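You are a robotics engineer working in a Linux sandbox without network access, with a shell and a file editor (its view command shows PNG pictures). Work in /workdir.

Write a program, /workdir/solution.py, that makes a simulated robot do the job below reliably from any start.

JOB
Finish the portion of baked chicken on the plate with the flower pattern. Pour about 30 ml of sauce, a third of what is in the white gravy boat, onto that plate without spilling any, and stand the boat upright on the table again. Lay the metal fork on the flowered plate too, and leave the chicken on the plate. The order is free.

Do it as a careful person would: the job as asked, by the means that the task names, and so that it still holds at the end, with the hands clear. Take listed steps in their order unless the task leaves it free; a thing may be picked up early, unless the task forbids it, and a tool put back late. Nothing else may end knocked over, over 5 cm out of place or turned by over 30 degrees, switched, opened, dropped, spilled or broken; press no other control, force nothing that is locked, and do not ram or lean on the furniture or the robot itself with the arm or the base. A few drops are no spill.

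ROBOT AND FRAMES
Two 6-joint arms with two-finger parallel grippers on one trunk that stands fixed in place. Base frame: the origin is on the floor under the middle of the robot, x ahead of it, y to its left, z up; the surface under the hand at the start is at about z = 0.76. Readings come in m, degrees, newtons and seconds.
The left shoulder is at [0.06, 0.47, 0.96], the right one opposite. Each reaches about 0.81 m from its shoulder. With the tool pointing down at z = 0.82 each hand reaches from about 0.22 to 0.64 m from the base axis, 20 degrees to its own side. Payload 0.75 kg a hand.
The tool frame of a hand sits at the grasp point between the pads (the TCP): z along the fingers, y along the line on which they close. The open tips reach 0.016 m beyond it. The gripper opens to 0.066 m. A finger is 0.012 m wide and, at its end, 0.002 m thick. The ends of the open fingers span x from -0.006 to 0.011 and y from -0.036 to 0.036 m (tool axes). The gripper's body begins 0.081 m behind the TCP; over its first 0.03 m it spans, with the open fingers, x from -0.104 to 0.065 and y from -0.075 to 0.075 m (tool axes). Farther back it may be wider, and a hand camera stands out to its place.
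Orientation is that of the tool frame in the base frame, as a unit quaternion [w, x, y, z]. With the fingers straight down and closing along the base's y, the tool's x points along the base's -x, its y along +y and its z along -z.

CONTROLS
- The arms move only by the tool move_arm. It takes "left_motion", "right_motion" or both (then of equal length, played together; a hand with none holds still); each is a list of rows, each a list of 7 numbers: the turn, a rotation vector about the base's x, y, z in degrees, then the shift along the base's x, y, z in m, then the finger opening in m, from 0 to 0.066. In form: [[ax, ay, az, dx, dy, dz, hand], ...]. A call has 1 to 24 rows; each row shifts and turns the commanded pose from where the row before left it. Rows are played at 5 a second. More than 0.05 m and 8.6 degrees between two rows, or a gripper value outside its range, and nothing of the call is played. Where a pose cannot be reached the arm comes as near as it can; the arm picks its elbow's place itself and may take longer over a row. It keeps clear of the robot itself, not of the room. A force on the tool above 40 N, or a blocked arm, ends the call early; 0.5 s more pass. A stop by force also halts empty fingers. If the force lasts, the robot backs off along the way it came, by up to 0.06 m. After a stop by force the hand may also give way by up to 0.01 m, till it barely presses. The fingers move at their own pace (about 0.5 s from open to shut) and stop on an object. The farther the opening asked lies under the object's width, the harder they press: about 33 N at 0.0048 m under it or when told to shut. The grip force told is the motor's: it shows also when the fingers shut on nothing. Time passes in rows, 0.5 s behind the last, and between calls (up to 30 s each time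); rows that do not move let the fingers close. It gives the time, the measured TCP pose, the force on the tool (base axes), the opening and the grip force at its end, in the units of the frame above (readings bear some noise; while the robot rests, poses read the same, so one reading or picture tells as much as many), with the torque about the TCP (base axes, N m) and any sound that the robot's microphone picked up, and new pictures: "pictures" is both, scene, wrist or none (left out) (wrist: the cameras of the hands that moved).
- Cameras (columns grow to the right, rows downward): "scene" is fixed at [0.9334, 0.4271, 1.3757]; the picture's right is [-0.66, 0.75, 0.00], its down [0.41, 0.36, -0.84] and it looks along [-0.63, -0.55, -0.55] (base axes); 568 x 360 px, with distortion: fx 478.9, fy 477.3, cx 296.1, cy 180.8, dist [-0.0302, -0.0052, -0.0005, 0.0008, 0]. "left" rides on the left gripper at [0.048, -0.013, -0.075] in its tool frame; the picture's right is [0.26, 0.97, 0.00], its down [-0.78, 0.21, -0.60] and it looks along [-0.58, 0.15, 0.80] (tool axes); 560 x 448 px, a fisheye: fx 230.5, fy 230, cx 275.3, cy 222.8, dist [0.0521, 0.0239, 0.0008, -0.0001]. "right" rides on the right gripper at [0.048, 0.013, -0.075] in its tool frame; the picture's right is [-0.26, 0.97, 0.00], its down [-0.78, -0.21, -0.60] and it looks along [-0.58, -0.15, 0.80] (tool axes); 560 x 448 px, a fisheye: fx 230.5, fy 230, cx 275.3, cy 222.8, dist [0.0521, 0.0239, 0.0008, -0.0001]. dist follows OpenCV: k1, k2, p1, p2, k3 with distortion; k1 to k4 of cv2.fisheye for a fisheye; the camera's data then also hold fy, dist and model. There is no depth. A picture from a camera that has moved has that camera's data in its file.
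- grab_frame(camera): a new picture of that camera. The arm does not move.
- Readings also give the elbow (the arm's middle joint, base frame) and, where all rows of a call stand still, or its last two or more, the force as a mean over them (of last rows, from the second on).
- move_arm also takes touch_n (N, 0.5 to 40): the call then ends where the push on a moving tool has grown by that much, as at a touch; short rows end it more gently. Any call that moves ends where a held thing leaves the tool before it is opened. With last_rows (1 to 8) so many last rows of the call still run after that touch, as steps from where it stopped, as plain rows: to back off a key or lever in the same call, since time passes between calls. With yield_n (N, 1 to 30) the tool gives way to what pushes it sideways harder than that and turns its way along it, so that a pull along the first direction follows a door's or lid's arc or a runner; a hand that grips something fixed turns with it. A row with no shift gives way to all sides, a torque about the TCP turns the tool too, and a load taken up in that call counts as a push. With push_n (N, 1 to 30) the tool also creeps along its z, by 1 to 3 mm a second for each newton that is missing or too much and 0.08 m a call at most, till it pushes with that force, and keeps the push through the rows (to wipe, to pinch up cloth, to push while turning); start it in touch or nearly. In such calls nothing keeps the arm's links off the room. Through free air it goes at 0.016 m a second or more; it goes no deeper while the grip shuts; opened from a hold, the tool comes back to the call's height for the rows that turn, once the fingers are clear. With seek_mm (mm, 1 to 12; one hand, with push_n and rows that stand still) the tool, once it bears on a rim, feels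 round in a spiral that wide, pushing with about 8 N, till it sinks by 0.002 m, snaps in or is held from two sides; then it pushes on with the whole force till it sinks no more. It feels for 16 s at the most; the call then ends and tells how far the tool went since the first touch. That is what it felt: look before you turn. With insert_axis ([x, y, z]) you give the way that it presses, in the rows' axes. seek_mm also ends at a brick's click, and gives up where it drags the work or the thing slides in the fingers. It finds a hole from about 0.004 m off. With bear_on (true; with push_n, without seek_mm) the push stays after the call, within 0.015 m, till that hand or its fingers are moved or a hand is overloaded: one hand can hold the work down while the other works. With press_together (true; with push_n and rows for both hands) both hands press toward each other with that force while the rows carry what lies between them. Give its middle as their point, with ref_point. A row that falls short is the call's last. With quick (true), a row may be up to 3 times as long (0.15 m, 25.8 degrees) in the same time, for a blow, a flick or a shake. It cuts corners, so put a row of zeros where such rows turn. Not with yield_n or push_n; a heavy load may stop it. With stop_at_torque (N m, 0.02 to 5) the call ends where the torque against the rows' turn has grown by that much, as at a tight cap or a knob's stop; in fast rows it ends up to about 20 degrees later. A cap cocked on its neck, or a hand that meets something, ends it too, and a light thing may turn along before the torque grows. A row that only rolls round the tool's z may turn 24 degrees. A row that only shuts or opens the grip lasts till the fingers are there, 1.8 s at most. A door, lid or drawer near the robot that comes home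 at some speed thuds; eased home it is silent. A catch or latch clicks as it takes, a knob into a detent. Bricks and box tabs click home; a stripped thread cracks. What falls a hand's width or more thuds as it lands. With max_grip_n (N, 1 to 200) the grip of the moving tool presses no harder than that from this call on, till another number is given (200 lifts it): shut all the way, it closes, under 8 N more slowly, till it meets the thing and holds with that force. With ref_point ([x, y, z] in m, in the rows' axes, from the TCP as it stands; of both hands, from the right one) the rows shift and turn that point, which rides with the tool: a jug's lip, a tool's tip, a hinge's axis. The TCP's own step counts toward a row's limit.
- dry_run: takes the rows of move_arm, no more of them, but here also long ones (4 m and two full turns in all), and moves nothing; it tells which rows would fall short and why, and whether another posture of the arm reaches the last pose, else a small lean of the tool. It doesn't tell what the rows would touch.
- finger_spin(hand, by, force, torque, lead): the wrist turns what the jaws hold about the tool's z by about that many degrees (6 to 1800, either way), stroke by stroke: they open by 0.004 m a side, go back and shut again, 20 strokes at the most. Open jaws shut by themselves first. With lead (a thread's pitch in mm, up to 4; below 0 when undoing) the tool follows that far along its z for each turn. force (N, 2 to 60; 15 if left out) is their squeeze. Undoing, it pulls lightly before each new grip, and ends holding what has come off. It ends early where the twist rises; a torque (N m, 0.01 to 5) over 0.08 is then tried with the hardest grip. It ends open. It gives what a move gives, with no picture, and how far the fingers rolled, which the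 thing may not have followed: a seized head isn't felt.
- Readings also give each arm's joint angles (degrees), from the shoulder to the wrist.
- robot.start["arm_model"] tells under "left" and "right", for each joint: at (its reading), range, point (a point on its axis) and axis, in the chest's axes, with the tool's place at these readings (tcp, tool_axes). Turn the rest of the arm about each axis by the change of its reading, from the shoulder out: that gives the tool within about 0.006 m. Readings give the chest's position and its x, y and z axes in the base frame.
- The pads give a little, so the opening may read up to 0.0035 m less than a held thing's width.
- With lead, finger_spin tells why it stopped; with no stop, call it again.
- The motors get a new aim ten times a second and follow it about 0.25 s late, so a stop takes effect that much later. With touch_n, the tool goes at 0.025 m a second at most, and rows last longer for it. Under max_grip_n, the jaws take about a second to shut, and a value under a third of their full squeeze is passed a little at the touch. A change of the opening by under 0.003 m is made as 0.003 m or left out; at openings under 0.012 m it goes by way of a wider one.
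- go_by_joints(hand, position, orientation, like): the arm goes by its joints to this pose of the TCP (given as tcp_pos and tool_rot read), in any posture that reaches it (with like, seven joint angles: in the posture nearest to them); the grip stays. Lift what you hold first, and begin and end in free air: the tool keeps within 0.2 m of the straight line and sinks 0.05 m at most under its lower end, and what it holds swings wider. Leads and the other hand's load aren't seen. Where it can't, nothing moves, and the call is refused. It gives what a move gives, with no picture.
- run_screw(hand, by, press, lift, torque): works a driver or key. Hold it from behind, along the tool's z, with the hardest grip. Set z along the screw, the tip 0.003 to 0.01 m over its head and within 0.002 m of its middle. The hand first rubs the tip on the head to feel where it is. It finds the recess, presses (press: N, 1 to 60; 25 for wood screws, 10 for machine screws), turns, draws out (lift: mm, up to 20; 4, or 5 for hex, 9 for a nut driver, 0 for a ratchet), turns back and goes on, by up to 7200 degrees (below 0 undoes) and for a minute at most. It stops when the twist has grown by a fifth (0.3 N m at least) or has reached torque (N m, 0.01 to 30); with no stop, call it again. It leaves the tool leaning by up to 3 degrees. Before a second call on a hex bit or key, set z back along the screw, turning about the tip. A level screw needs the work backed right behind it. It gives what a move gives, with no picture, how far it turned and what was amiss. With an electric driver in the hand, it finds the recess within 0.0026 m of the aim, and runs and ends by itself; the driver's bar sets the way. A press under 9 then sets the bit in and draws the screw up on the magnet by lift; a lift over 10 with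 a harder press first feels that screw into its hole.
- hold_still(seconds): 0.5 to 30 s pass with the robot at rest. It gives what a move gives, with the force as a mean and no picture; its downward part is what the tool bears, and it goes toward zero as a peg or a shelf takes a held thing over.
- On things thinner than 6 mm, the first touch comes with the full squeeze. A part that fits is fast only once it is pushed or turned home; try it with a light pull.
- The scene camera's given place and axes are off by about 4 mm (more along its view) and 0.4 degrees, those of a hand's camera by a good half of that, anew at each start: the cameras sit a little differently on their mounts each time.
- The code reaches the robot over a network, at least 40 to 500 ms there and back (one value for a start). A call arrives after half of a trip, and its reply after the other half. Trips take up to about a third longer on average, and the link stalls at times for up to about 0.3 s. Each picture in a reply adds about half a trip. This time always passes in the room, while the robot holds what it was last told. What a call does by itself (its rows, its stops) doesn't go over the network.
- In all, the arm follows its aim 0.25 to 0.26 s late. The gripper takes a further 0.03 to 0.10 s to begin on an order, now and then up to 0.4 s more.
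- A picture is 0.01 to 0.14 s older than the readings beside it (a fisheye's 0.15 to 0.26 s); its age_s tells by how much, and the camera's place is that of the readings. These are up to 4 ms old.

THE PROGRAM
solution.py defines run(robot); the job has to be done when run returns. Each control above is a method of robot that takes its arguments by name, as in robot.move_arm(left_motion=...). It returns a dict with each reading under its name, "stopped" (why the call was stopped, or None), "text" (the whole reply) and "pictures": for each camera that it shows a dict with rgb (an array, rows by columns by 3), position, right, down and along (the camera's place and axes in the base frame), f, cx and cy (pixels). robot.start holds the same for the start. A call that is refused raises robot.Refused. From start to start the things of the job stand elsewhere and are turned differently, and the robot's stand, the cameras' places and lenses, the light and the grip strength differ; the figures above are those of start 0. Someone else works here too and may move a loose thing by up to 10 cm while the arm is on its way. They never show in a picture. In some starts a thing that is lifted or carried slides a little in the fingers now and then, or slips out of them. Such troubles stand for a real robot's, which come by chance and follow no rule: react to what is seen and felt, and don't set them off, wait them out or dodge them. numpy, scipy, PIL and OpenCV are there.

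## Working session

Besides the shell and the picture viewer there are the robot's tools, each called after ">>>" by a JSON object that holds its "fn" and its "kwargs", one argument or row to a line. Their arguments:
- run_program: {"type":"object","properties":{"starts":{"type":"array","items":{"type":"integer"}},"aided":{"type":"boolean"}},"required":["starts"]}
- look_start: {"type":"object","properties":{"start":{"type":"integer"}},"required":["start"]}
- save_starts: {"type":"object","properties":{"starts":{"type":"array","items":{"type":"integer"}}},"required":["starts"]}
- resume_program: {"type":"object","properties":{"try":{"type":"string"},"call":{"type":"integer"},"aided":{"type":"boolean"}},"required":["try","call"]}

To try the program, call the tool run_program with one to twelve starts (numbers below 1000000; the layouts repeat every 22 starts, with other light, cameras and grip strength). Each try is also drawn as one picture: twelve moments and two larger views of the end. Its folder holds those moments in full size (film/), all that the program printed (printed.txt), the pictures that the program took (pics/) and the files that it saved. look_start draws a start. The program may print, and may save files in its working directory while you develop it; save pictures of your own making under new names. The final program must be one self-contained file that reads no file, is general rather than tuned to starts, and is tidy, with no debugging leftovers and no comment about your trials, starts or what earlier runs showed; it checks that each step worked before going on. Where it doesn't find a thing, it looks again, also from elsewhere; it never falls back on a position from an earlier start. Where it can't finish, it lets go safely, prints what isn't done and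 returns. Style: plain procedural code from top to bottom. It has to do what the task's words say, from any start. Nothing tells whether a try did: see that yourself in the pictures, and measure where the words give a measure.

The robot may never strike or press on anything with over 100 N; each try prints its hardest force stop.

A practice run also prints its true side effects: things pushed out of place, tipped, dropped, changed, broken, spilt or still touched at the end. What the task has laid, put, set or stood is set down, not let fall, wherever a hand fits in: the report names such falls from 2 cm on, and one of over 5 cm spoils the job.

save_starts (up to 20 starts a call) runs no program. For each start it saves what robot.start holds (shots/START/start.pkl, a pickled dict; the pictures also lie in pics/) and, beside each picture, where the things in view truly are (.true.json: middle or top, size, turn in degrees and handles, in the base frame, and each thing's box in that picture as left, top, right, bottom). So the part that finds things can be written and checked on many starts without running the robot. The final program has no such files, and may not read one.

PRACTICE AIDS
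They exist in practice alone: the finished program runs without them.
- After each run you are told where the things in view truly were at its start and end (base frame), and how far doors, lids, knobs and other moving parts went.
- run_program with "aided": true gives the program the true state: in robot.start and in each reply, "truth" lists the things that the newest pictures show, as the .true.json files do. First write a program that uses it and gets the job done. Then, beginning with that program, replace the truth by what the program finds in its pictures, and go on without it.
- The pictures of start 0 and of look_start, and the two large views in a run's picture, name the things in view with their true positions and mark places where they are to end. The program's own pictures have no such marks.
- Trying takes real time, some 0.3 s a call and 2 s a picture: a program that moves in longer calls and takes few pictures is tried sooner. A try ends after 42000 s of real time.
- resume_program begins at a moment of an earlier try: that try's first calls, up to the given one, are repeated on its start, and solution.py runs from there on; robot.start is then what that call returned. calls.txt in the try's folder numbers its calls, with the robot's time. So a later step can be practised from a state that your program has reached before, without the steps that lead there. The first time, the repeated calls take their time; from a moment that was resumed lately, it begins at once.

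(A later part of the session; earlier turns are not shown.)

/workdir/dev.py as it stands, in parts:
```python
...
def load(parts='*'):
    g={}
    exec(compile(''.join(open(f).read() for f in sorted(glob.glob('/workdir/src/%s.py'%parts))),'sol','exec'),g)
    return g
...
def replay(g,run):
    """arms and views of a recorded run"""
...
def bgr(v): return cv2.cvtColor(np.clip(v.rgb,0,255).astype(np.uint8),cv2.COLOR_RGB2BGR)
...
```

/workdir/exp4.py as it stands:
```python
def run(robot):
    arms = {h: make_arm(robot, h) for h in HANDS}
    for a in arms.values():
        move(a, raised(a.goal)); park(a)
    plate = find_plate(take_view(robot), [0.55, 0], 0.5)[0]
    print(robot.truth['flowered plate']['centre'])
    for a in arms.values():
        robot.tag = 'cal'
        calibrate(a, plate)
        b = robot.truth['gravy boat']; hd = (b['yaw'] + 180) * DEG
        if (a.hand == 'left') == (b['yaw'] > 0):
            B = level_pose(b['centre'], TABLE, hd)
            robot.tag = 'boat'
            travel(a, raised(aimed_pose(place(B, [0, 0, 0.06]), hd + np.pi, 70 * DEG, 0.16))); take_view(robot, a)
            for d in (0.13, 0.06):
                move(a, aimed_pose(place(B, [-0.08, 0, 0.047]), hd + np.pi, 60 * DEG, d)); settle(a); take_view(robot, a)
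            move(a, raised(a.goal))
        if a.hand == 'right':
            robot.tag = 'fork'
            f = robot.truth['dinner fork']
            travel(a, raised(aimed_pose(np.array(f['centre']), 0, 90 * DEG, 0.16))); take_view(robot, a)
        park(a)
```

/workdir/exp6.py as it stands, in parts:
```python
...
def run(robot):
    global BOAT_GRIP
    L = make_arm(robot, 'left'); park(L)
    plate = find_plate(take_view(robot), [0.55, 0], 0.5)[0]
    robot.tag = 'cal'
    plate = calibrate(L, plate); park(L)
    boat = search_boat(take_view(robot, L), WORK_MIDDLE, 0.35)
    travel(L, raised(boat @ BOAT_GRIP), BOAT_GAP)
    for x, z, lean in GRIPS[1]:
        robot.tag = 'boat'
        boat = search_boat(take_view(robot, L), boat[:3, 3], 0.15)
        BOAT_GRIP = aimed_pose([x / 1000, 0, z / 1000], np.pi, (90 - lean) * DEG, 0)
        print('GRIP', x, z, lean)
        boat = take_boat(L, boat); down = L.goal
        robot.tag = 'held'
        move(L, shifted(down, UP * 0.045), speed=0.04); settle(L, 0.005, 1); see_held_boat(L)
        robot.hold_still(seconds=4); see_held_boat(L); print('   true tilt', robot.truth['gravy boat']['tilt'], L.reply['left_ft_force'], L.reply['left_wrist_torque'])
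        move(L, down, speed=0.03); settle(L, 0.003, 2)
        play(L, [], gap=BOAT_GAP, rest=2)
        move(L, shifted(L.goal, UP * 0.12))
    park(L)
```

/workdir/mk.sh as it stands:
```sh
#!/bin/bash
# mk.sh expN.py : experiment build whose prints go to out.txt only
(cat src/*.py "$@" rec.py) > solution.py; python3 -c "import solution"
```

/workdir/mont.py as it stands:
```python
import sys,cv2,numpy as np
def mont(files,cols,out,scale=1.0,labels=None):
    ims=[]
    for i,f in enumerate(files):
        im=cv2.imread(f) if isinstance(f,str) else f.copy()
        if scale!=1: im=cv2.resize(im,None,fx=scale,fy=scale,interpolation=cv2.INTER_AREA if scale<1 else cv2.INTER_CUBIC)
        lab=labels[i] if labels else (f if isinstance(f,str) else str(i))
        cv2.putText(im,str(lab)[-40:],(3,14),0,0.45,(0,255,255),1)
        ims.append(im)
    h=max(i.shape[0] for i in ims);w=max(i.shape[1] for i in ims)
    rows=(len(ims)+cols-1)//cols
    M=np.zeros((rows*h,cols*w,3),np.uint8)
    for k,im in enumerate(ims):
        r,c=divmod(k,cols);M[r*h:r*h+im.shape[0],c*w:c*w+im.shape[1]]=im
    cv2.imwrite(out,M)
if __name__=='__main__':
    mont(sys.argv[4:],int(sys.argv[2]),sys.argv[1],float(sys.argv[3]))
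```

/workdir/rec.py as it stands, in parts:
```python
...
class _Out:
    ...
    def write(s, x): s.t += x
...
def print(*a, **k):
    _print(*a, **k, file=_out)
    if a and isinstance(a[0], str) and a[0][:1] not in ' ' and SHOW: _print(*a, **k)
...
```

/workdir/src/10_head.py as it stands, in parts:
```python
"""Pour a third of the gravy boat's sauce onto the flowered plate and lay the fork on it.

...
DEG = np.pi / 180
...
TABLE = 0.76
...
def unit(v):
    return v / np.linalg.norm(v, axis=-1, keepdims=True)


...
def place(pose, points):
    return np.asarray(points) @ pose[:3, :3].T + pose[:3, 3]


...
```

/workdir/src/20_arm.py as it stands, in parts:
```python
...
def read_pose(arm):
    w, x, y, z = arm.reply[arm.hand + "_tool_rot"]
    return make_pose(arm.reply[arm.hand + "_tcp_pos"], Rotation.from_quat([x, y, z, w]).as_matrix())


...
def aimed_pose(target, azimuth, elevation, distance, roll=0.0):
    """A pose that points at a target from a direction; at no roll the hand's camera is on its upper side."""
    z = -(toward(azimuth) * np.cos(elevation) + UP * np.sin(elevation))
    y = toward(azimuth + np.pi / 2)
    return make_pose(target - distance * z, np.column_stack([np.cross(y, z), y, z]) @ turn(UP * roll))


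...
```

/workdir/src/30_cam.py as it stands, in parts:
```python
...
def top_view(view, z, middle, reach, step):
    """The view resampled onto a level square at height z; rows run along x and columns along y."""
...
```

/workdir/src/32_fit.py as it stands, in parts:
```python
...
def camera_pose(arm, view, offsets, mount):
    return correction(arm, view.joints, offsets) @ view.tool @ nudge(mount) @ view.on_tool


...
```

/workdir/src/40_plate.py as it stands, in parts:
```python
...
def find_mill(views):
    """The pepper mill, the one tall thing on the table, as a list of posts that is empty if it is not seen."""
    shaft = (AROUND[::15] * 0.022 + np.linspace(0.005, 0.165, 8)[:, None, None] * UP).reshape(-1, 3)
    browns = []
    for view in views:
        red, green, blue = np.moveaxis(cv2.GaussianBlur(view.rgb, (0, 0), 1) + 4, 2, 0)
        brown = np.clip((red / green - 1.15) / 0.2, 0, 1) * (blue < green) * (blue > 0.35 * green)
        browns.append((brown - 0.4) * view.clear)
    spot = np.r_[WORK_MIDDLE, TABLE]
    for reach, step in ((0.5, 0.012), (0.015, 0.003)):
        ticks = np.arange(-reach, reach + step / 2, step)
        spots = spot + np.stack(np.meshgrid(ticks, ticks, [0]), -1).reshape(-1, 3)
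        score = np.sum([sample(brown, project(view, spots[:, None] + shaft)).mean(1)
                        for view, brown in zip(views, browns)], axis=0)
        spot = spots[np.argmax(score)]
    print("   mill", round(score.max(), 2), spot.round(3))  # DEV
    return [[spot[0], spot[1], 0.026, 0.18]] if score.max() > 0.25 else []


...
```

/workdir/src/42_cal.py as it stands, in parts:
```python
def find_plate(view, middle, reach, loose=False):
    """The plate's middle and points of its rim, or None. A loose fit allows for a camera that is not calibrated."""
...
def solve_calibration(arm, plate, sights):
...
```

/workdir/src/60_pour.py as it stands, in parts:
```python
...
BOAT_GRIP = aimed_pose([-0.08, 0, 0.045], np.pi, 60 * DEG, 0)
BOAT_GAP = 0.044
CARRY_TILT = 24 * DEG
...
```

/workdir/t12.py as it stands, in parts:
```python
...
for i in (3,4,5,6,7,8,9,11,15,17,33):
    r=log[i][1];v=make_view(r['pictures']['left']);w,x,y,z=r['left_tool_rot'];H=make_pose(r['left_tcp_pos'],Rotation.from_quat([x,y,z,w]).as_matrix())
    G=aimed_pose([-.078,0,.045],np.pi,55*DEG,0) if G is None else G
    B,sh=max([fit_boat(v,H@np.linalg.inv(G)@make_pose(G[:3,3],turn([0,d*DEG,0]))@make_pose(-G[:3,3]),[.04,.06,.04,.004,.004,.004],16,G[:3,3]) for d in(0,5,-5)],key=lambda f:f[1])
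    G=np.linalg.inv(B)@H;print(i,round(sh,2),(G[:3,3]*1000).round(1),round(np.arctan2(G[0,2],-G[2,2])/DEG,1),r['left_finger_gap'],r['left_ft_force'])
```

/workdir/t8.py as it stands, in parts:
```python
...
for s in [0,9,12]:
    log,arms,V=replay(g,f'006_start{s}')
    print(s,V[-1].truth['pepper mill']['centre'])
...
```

View /workdir/runs/008_start1/film.png

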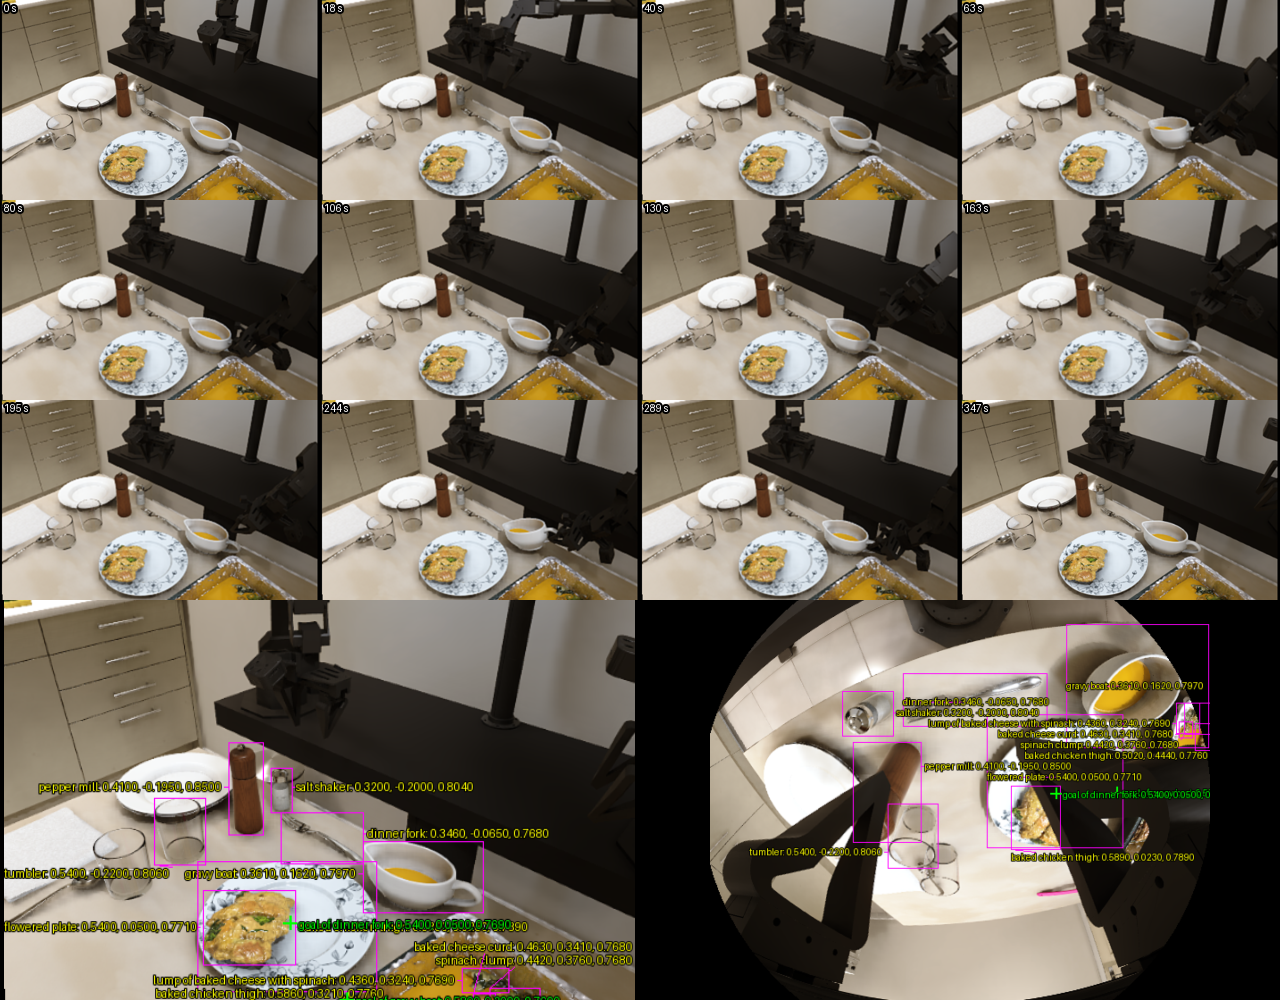

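```bash
cd /workdir
cat > t13.py <<'E'
from dev import *
g=load();globals().update(g)
log,arms,V=replay(g,'008_start1');last=None;ims=[];labs=[]
for v in V:
    p=v.truth.get('foil-lined baking pan');c=v.truth.get('lump of baked cheese with spinach')
    k=(tuple(p['centre']),p['yaw'],p['tilt']) if p else None
    if k!=last and v.hand=='left':print(v.n,v.tag,v.reply['t'],k,v.reply['left_tcp_pos'],v.reply['left_ft_force'],v.reply['left_finger_gap'])
    last=k
W=[v for v in V if v.tag=='boat'][::5]
mont([bgr(v)[:300,:420] for v in W],5,'v/a.png',.85,[f"{v.n} {v.reply['t']}" for v in W])
E
python3 t13.py
```

```text
6 cal 14.7 ((0.598, 0.351, 0.788), -10.0, 0) [0.4779, 0.1039, 1.0187] [-13.9, 14.4, -6.4] 0.066
25 boat 50.9 ((0.598, 0.351, 0.787), -10.0, 0) [0.338, 0.2393, 0.8004] [2.0, -0.4, 7.4] 0.0438
28 boat 54.1 ((0.598, 0.351, 0.788), -10.0, 0) [0.3364, 0.2402, 0.7981] [0.5, 0.2, 8.0] 0.0134
38 boat 71.3 ((0.6, 0.351, 0.788), -9.0, 0) [0.3326, 0.2441, 0.9047] [-0.5, -0.3, -9.8] 0.0444
136 boat 203.1 ((0.603, 0.352, 0.788), -9.0, 0) [0.3399, 0.2435, 0.7911] [2.4, -1.3, -8.7] 0.0442
140 boat 207.7 ((0.604, 0.352, 0.788), -9.0, 0) [0.339, 0.2404, 0.7962] [9.9, -3.5, -4.1] 0.0132
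```

View /workdir/v/a.png

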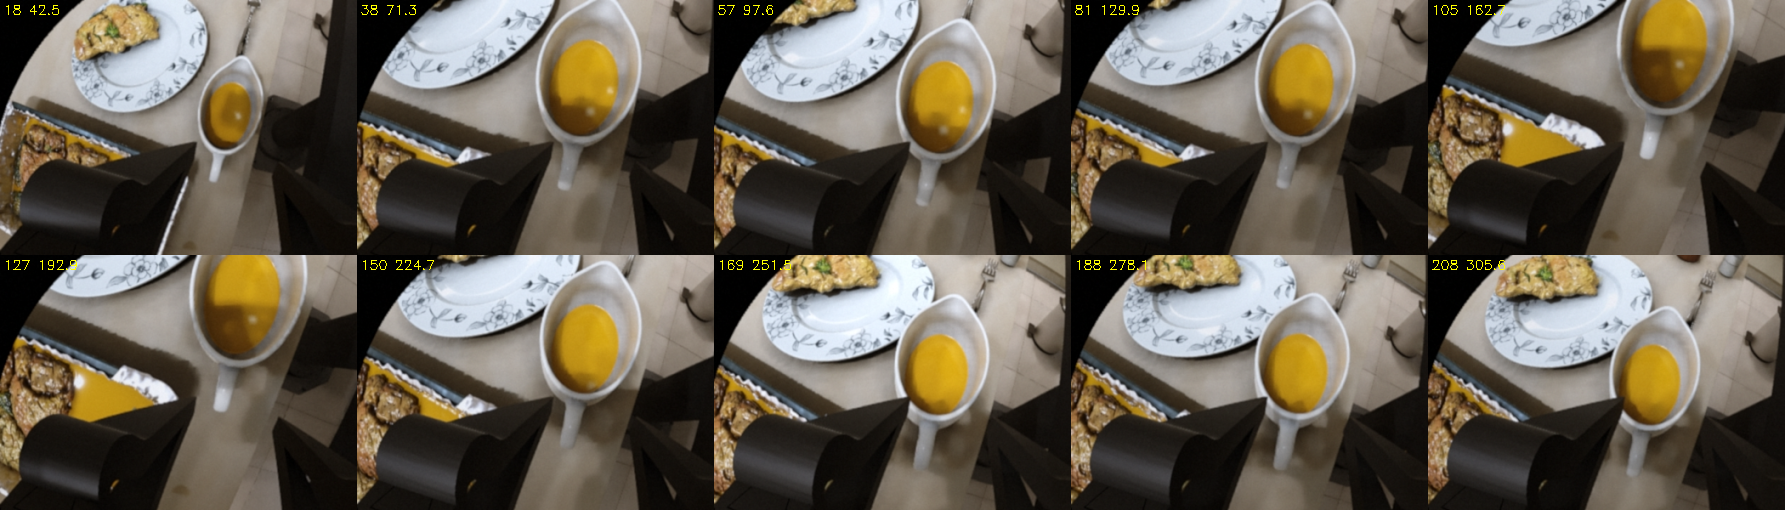

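```bash
cd /workdir; cat > t14.py <<'E'
from dev import *
import sys
g=load();globals().update(g)
def heights(views,middle,reach,step=0.003):
    levels=np.r_[np.arange(-0.01,0.2,0.006)];S=[]
    for h in levels:
        tops=[top_view(v,TABLE+h,middle,reach,step) for v in views];F=[]
        for t in tops:
            im=cv2.GaussianBlur(t.light,(0,0),.8);s=np.gradient(im,axis=0)+1j*np.gradient(im,axis=1)
            F.append(s/np.hypot(np.abs(s),0.025)*t.clear)
        F=np.array(F);n=sum(t.clear*1. for t in tops)
        a=(np.abs(F.sum(0))**2-(np.abs(F)**2).sum(0))/np.maximum(n*(n-1),6)
        S.append(cv2.GaussianBlur(a,(0,0),1.8))
    S=np.array(S);return levels[S.argmax(0)],S.max(0),S,tops[0].points
ims=[];labs=[]
for s in [0,12]:
    log,arms,V=replay(g,f'006_start{s}');al=[]
    for h,a in arms.items():
        S=[];W=[v for v in V if v.tag=='cal' and v.hand==h]
        for v in W:
            pl=np.array(v.truth['flowered plate']['centre']);r=find_plate(v,pl,.08,True)
            S.append((v,unit(place(np.linalg.inv(v.pose),r[1]))))
        a.aim=read_pose(a);pl=solve_calibration(a,pl,S)
        W=[v for v in V if v.hand==h]
        for v in W:v.pose=camera_pose(a,v,a.offsets,a.mount)
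        t=time.time();H,sc,S,P=heights(W,[.5,.05],.36);print(time.time()-t)
        im=cv2.applyColorMap((np.clip(H/.2,0,1)*255).astype(np.uint8),cv2.COLORMAP_JET)*(sc>.25)[...,None].astype(np.uint8)
        im=cv2.resize(im[::-1,::-1],None,fx=2,fy=2,interpolation=0)
        for n,T in V[-1].truth.items():
            if n in('pepper mill','salt shaker','gravy boat','dinner fork'):
                c=T['centre'];cv2.circle(im,(int((.41-c[1])/.0015),int((.86-c[0])/.0015)),18,(255,255,255))
        ims.append(im);labs.append(f'{s} {h}')
mont(ims,4,'v/a.png',1,labs)
E
python3 t14.py | grep -v " plate\| cal"
```

```text
1.007751226425171
0.733903169631958
0.5176641941070557
0.884558916091919
```

View /workdir/v/a.png

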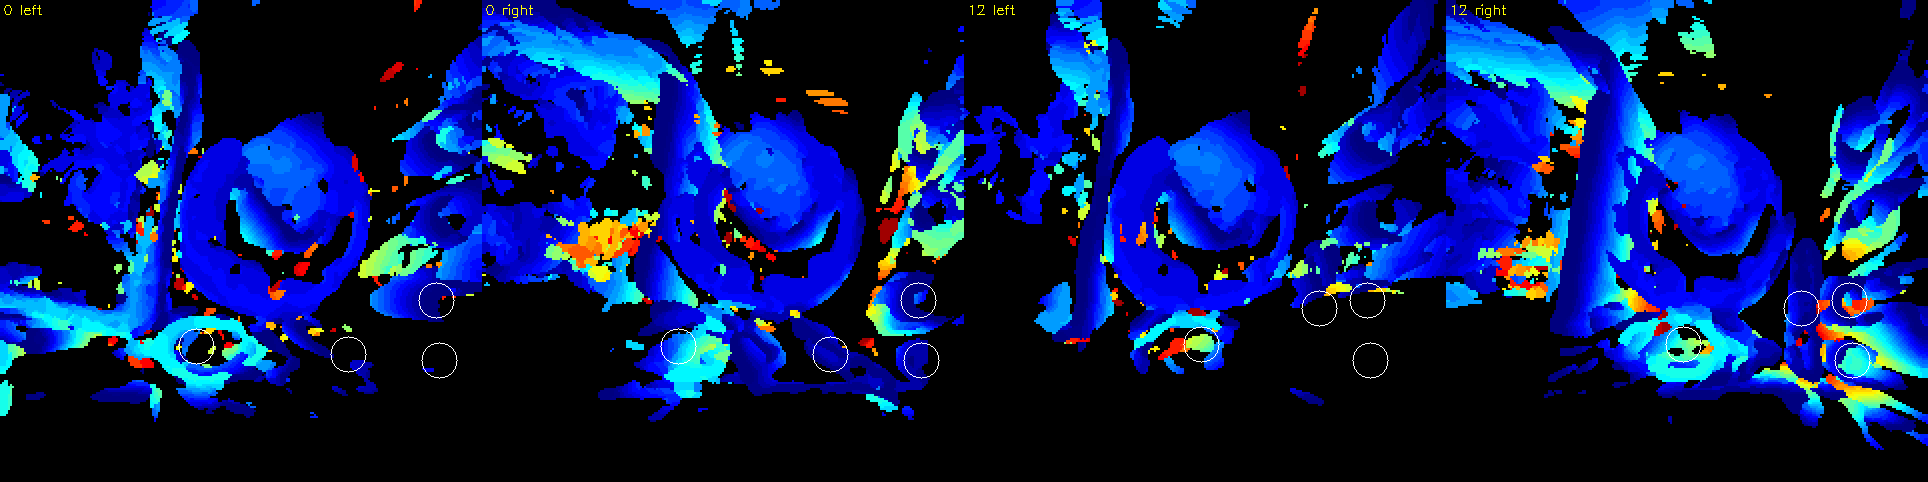

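```bash
cd /workdir
sed -i 's/^BOAT_GAP = 0.044/BOAT_GAP = 0.03/' src/60_pour.py
python3 - <<'E'
s=open('/workdir/exp6.py').read()
s=s.replace(s.split('\n')[0],"GRIPS = {1: [(-65, 43, 45), (-65, 48, 45), (-71, 42, 45), (-71, 47, 45), (-77, 45, 45), (-67, 41, 25), (-67, 46, 25), (-73, 44, 25), (-66, 43, 35), (-65, 39, 45)]}")
s=s.replace("aimed_pose([x / 1000, 0, z / 1000], np.pi, (90 - lean) * DEG, 0)","aimed_pose([x / 1000, 0, z / 1000], np.pi, (90 - lean) * DEG, 0.016)")
s=s.replace("UP * 0.045","UP * 0.035")
open('/workdir/exp6.py','w').write(s)
E
./mk.sh exp6.py
```

```text
(no output)
```

>>> {"fn": "run_program", "kwargs": {
  "starts": [1],
  "aided": true
}}

```text
start 1: the program ran to its end; ended at 338 s after 230 calls; force stops 0; side effects: none; picture: runs/009_start1/film.png
truly, at the start (base frame, m): gravy boat middle [0.34, 0.165, 0.797], turned 90.0 degrees; flowered plate middle [0.54, 0.05, 0.771], turned 90.0 degrees; table top [0.58, 0.2, 0.76], turned 90.0 degrees; dinner fork middle [0.346, -0.065, 0.768], turned -89.0 degrees; pepper mill middle [0.41, -0.195, 0.85], turned 90.0 degrees; salt shaker middle [0.32, -0.2, 0.804], turned 90.0 degrees; tumbler middle [0.54, -0.22, 0.806], turned 90.0 degrees; baked chicken thigh middle [0.589, 0.023, 0.789]; lump of baked cheese with spinach middle [0.431, 0.326, 0.769]; baked cheese curd middle [0.46, 0.342, 0.768]; spinach clump middle [0.438, 0.377, 0.768]; dinner plate middle [0.43, -0.4, 0.779], turned 90.0 degrees; tumbler middle [0.655, -0.21, 0.806], turned 90.0 degrees; dinner plate middle [0.43, -0.4, 0.772], turned 90.0 degrees; baked cheese curd middle [0.508, 0.348, 0.767]; baked chicken thigh middle [0.582, 0.321, 0.776]
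truly, at the end (base frame, m): gravy boat middle [0.358, 0.161, 0.797], turned 100.0 degrees; flowered plate middle [0.54, 0.05, 0.771], turned 90.0 degrees; table top [0.58, 0.2, 0.76], turned 90.0 degrees; dinner fork middle [0.346, -0.065, 0.768], turned -89.0 degrees; pepper mill middle [0.41, -0.195, 0.85], turned 90.0 degrees; salt shaker middle [0.32, -0.2, 0.804], turned 90.0 degrees; spinach clump middle [0.438, 0.377, 0.768]; lump of baked cheese with spinach middle [0.431, 0.326, 0.769]; tumbler middle [0.54, -0.22, 0.806], turned 90.0 degrees; baked cheese curd middle [0.46, 0.342, 0.768]; baked chicken thigh middle [0.5, 0.445, 0.776]; baked cheese curd middle [0.508, 0.348, 0.767]; spinach clump middle [0.526, 0.384, 0.769]; baked chicken thigh middle [0.589, 0.023, 0.789]; baked chicken thigh middle [0.582, 0.321, 0.776]; foil-lined baking pan middle [0.598, 0.351, 0.788], turned -10.0 degrees
```

```bash
cd /workdir; grep -v "plate\|near\|  boat" runs/009_start1/out.txt | sed 's/stance.*low/low/' | cut -c1-170
```

```text
   cal left 4 cost 6.3 [-0.5 -0.1 -0.1  1.7  0.2  1.8] [ 1.7 -0.8 -1.2] [0.5391 0.0458 0.7814]
GRIP -65 43 45
   grip 0.0103 29.2
   held 0.92 slip [-0.2 -0.1  1.6] [-0.5  1.9 -1.4] low 0.0013 gap 0.0103
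   held 0.88 slip [ 0.8 16.   1.8] [-1.1  3.5 -2.7] low 0.0023 gap 0.0095
   held 0.86 slip [ 0.8 16.7  2.6] [-1.1  3.6 -3.7] low 0.0019 gap 0.0095
   true tilt 17 [4.2, -1.0, -15.4] [0.35, 0.08, -0.18]
GRIP -65 48 45
   grip 0.015 29.3
   held 0.95 slip [-0.5 -0.1  1.5] [ 0.5  1.9 -2.1] low 0.0012 gap 0.015
   held 0.91 slip [-0.5 19.2  0.8] [-2.1  1.7 -7. ] low 0.0029 gap 0.0095
   held 0.93 slip [-0.5 20.3  0.5] [-1.5  0.9 -9. ] low 0.0029 gap 0.0095
   true tilt 21 [-0.1, -2.2, -13.3] [0.35, -0.26, 0.23]
GRIP -71 42 45
   grip 0.0092 28.6
   held 0.96 slip [ 0.4 -0.2  0.2] [ 1.2  0.8 -1.2] low 0.0014 gap 0.0092
   held 0.96 slip [ 3.4 16.6 -1. ] [ 4.4 -2.1 -2.2] low 0.0029 gap 0.0092
   held 0.96 slip [ 3.7 17.4 -1.2] [ 5.4 -3.2 -3.7] low 0.0032 gap 0.0092
   true tilt 18 [1.0, -2.0, -12.2] [0.25, -0.21, 0.28]
GRIP -71 47 45
   grip 0.0103 29.1
   held 0.94 slip [ 1.9 -0.1 -0.9] [-0.2 -1.8 -2.1] low 0.001 gap 0.0103
   held 0.97 slip [ 2.8 18.2 -1.6] [ 1.4 -1.8 -3.7] low 0.003 gap 0.0103
   held 0.95 slip [ 2.8 19.2 -1.9] [ 2.2 -3.8 -5.5] low 0.0032 gap 0.0103
   true tilt 19 [0.7, -2.7, -13.0] [0.08, 0.02, 0.02]
GRIP -77 45 45
   grip 0.0099 29.4
   held 0.97 slip [ 0.3 -0.5  0.2] [-0.6  0.8 -1.1] low 0.0012 gap 0.0099
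   held 0.91 slip [ 1.7 15.8 -1. ] [ 0.9 -1.6 -2.4] low 0.0025 gap 0.0101
   held 0.93 slip [ 1.9 16.5 -1.1] [ 1.5 -2.3 -4.1] low 0.0028 gap 0.0101
   true tilt 17 [3.9, -1.8, -11.2] [0.42, -0.09, 0.03]
GRIP -67 41 25
   grip 0.0119 28.5
   held 0.89 slip [-0.2 -0.2  0.5] [-2.5  1.7 -1.4] low 0.0023 gap 0.0119
   held 0.94 slip [ 0.2 17.7  0.8] [-2.1  1.7 -3.5] low 0.004 gap 0.0108
   held 0.95 slip [-0.2 18.6  1.2] [-2.4  1.6 -5.1] low 0.0039 gap 0.0108
   true tilt 19 [1.1, -2.4, -12.4] [0.08, -0.39, 0.13]
GRIP -67 46 25
   grip 0.0161 28.8
   held 0.96 slip [0.6 0.3 0.5] [ 0.   0.4 -0.7] low 0.0018 gap 0.0161
   held 0.9 slip [-0.2 18.8  0.1] [-1.7  1.7 -3.6] low 0.0041 gap 0.0152
   held 0.95 slip [-0.1 19.4  0.1] [-1.8  1.8 -4.7] low 0.004 gap 0.0152
   true tilt 20 [7.7, -4.1, -9.6] [0.01, 0.14, -0.04]
GRIP -73 44 25
   grip 0.0099 28.9
   held 0.93 slip [0.7 0.5 1.2] [-1.6  1.2 -1.4] low 0.0022 gap 0.0099
   held 0.96 slip [ 1.7 16.8  0.5] [ 0.2  1.1 -3.9] low 0.0043 gap 0.0099
   held 0.95 slip [ 1.4 17.9  0.5] [ 0.2  0.2 -5.8] low 0.0041 gap 0.0099
   true tilt 18 [-0.5, -1.2, -12.2] [-0.02, -0.25, 0.1]
GRIP -66 43 35
   grip 0.0112 29.1
   held 0.95 slip [0.5 0.3 1.2] [-0.9  1.2 -3.1] low 0.0019 gap 0.0112
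   held 0.93 slip [ 1.1 18.3 -0.2] [-1.2  1.4 -5.4] low 0.0037 gap 0.0088
   held 0.94 slip [ 1.2 19.1  0.2] [-1.5  0.6 -7.3] low 0.004 gap 0.0088
   true tilt 20 [-0.9, 0.6, -13.6] [0.26, -0.25, 0.16]
GRIP -65 39 45
   grip 0.0086 29.5
   held 0.91 slip [ 1.8 -0.3 -0.7] [-1.2 -1.8 -1.3] low 0.0012 gap 0.0086
   held 0.96 slip [ 3.9  6.8 -1.2] [ 0.1 -2.5 -1.6] low 0.0191 gap 0.0086
   held 0.96 slip [ 4.   6.6 -1. ] [-0.4 -3.  -3. ] low 0.0207 gap 0.0086
   true tilt 7 [4.0, -0.1, -15.2] [0.83, -0.16, 0.14]
```

```bash
cd /workdir
python3 - <<'E'
s=open('/workdir/exp6.py').read()
s=s.replace(s.split('\n')[0],"GRIPS = {1: [(-62, 38, 45), (-59, 38, 45), (-61, 42, 45), (-62, 35, 45), (-62, 38, 38), (-60, 35, 38), (-61, 38, 52), (-62, 35, 52), (-68, 38, 45), (-58, 32, 45)]}")
s=s.replace("UP * 0.035","UP * 0.05")
open('/workdir/exp6.py','w').write(s)
E
./mk.sh exp6.py
```

```text
(no output)
```

>>> {"fn": "run_program", "kwargs": {
  "starts": [1,9],
  "aided": true
}}

```text
start 1: the program ran to its end; ended at 205 s after 134 calls; force stops 1, the hardest at 40 N; side effects: none; picture: runs/010_start1/film.png
truly, at the start (base frame, m): gravy boat middle [0.34, 0.165, 0.797], turned 90.0 degrees; flowered plate middle [0.54, 0.05, 0.771], turned 90.0 degrees; table top [0.58, 0.2, 0.76], turned 90.0 degrees; dinner fork middle [0.346, -0.065, 0.768], turned -89.0 degrees; pepper mill middle [0.41, -0.195, 0.85], turned 90.0 degrees; salt shaker middle [0.32, -0.2, 0.804], turned 90.0 degrees; tumbler middle [0.54, -0.22, 0.806], turned 90.0 degrees; baked chicken thigh middle [0.589, 0.023, 0.789]; lump of baked cheese with spinach middle [0.431, 0.326, 0.769]; baked cheese curd middle [0.46, 0.342, 0.768]; spinach clump middle [0.438, 0.377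, 0.768]; dinner plate middle [0.43, -0.4, 0.779], turned 90.0 degrees; tumbler middle [0.655, -0.21, 0.806], turned 90.0 degrees; dinner plate middle [0.43, -0.4, 0.772], turned 90.0 degrees; baked cheese curd middle [0.508, 0.348, 0.767]; baked chicken thigh middle [0.582, 0.321, 0.776]
truly, at the end (base frame, m): gravy boat middle [0.358, 0.116, 0.797], turned 91.0 degrees; flowered plate middle [0.54, 0.05, 0.771], turned 90.0 degrees; table top [0.58, 0.2, 0.76], turned 90.0 degrees; dinner fork middle [0.346, -0.065, 0.768], turned -89.0 degrees; lump of baked cheese with spinach middle [0.431, 0.326, 0.769]; pepper mill middle [0.41, -0.195, 0.85], turned 90.0 degrees; baked cheese curd middle [0.46, 0.342, 0.768]; spinach clump middle [0.438, 0.377, 0.768]; salt shaker middle [0.32, -0.2, 0.804], turned 90.0 degrees; baked chicken thigh middle [0.582, 0.321, 0.776]; baked chicken thigh middle [0.589, 0.023, 0.789]; foil-lined baking pan middle [0.598, 0.351, 0.788], turned -10.0 degrees; baked chicken thigh middle [0.5, 0.445, 0.776]; tumbler middle [0.54, -0.22, 0.806], turned 90.0 degrees; baked chicken thigh middle [0.7, 0.296, 0.776]; dinner plate middle [0.43, -0.4, 0.779], turned 90.0 degrees
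CRASH lution.py", line 210, in move
    raise Trouble(f"the {arm.hand} arm was stopped: {stopped}")
<run_path>.Trouble: the left arm was stopped: stopped in row 3 (left hand): the force on the tool passed its limit at 40 N (the readings are from after the stop); the commanded pose is now the measured one

start 9: the program ran to its end; ended at 93 s after 45 calls; force stops 1, the hardest at 43 N; side effects: none; picture: runs/010_start9/film.png
truly, at the start (base frame, m): gravy boat middle [0.39, 0.165, 0.797], turned 90.0 degrees; flowered plate middle [0.59, 0.05, 0.771], turned 90.0 degrees; table top [0.63, 0.2, 0.76], turned 90.0 degrees; dinner fork middle [0.424, -0.119, 0.768], turned -175.0 degrees; salt shaker middle [0.37, -0.2, 0.804], turned 90.0 degrees; pepper mill middle [0.46, -0.195, 0.85], turned 90.0 degrees; lump of baked cheese with spinach middle [0.481, 0.326, 0.769]; baked cheese curd middle [0.51, 0.342, 0.768]; spinach clump middle [0.488, 0.377, 0.768]; baked cheese curd middle [0.558, 0.348, 0.767]; lump of baked cheese with spinach middle [0.491, 0.447, 0.767]; spinach clump middle [0.576, 0.384, 0.769]; baked chicken thigh middle [0.632, 0.321, 0.776]; baked chicken thigh middle [0.55, 0.445, 0.776]; spinach clump middle [0.606, 0.409, 0.772]; foil-lined baking pan middle [0.648, 0.351, 0.788], turned -10.0 degrees
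truly, at the end (base frame, m): gravy boat middle [0.399, 0.158, 0.797], turned 88.0 degrees; flowered plate middle [0.59, 0.05, 0.771], turned 90.0 degrees; table top [0.63, 0.2, 0.76], turned 90.0 degrees; dinner fork middle [0.424, -0.119, 0.768], turned -175.0 degrees; lump of baked cheese with spinach middle [0.481, 0.326, 0.769]; baked cheese curd middle [0.51, 0.342, 0.768]; spinach clump middle [0.488, 0.377, 0.768]; baked cheese curd middle [0.558, 0.348, 0.767]; spinach clump middle [0.576, 0.384, 0.769]; lump of baked cheese with spinach middle [0.491, 0.447, 0.767]; baked chicken thigh middle [0.632, 0.321, 0.776]; baked chicken thigh middle [0.55, 0.445, 0.776]; spinach clump middle [0.606, 0.409, 0.772]; foil-lined baking pan middle [0.648, 0.351, 0.788], turned -10.0 degrees; salt shaker middle [0.37, -0.2, 0.804], turned 90.0 degrees; pepper mill middle [0.46, -0.195, 0.85], turned 90.0 degrees
CRASH lution.py", line 210, in move
    raise Trouble(f"the {arm.hand} arm was stopped: {stopped}")
<run_path>.Trouble: the left arm was stopped: stopped in row 3 (left hand): the force on the tool passed its limit at 43 N (the readings are from after the stop); the commanded pose is now the measured one
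```

```bash
cd /workdir; for s in 1 9; do grep -v "plate\|near\|  boat" runs/010_start$s/out.txt | sed 's/stance.*low/low/; s/held//; s/slip//' | awk '/cal/{print} /GRIP/{printf "\n%s", $0; n=0; next} /grip/{printf "%s", $0; next} /low/{n++; if(n!=2) printf " |%s", $0}' | tr -s ' ' | cut -c1-200; echo; done
```

```text
 cal left 4 cost 5.9 [-0.5 -0.1 -0.1 1.7 0.2 1.8] [ 1.8 -0.7 -0.9] [0.5392 0.0458 0.7815]

GRIP -62 38 45 grip 0.0081 29.3 | 0.93 [ 1.4 -0.1 -1.1] [-2.7 -1.3 -1.4] low 0.0013 gap 0.0081 | 0.85 [ 2.8 0.4 -2.2] [-3.3 -2.8 -3.4] low 0.0518 gap 0.0084
GRIP -59 38 45 grip 0.0079 29.4 | 0.82 [ 2.1 -0.2 -2.3] [-5.4 -2.6 -2.3] low 0.0011 gap 0.0079 | 0.81 [ 2.8 0.1 -1.6] [-5.5 -3.9 -4.1] low 0.0534 gap 0.0081
GRIP -61 42 45 grip 0.0106 28.8 | 0.89 [-0.7 0.1 1.4] [-4.3 2.5 -0.2] low 0.0016 gap 0.0106 | 0.89 [ 0.4 13.8 1.7] [-4.7 3.9 -1.7] low 0.0268 gap 0.0092
GRIP -62 35 45 grip 0.0077 28.8 | 0.92 [ 0.3 -0.2 0.4] [-3.2 0.9 0.3] low 0.0013 gap 0.0077 | 0.86 [-0.7 -0.3 2.9] [-3.7 3.5 -0.7] low 0.0531 gap 0.0077
GRIP -62 38 38 grip 0.0081 29.9 | 0.94 [ 0.7 1.6 -0.9] [-5.2 0.1 -2.9] low 0.002 gap 0.0081 | 0.89 [2.1 4.8 1.9] [-5.2 -0.1 -4.3] low 0.0457 gap 0.0081
GRIP -60 35 38Traceback (most recent call last):

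 move(arm, shifted(boat @ BOAT_GRIP, UP * height), BOAT_GAP)

 cal left 4 cost 15.8 [-0.5 -0.1 -0.2 3.7 -2.4 7.1] [ 0.8 1.2 -3.4] [0.5958 0.0407 0.7813]

GRIP -62 38 45 grip 0.0084 33.0 | 0.95 [-0.3 0.2 0.8] [-1.5 -0. -1.2] low 0.0039 gap 0.0084 | 0.84 [-0.2 1.7 3.7] [-2.1 1.7 -2.4] low 0.0528 gap 0.0084
GRIP -59 38 45Traceback (most recent call last):

 move(arm, shifted(boat @ BOAT_GRIP, UP * height), BOAT_GAP)
```

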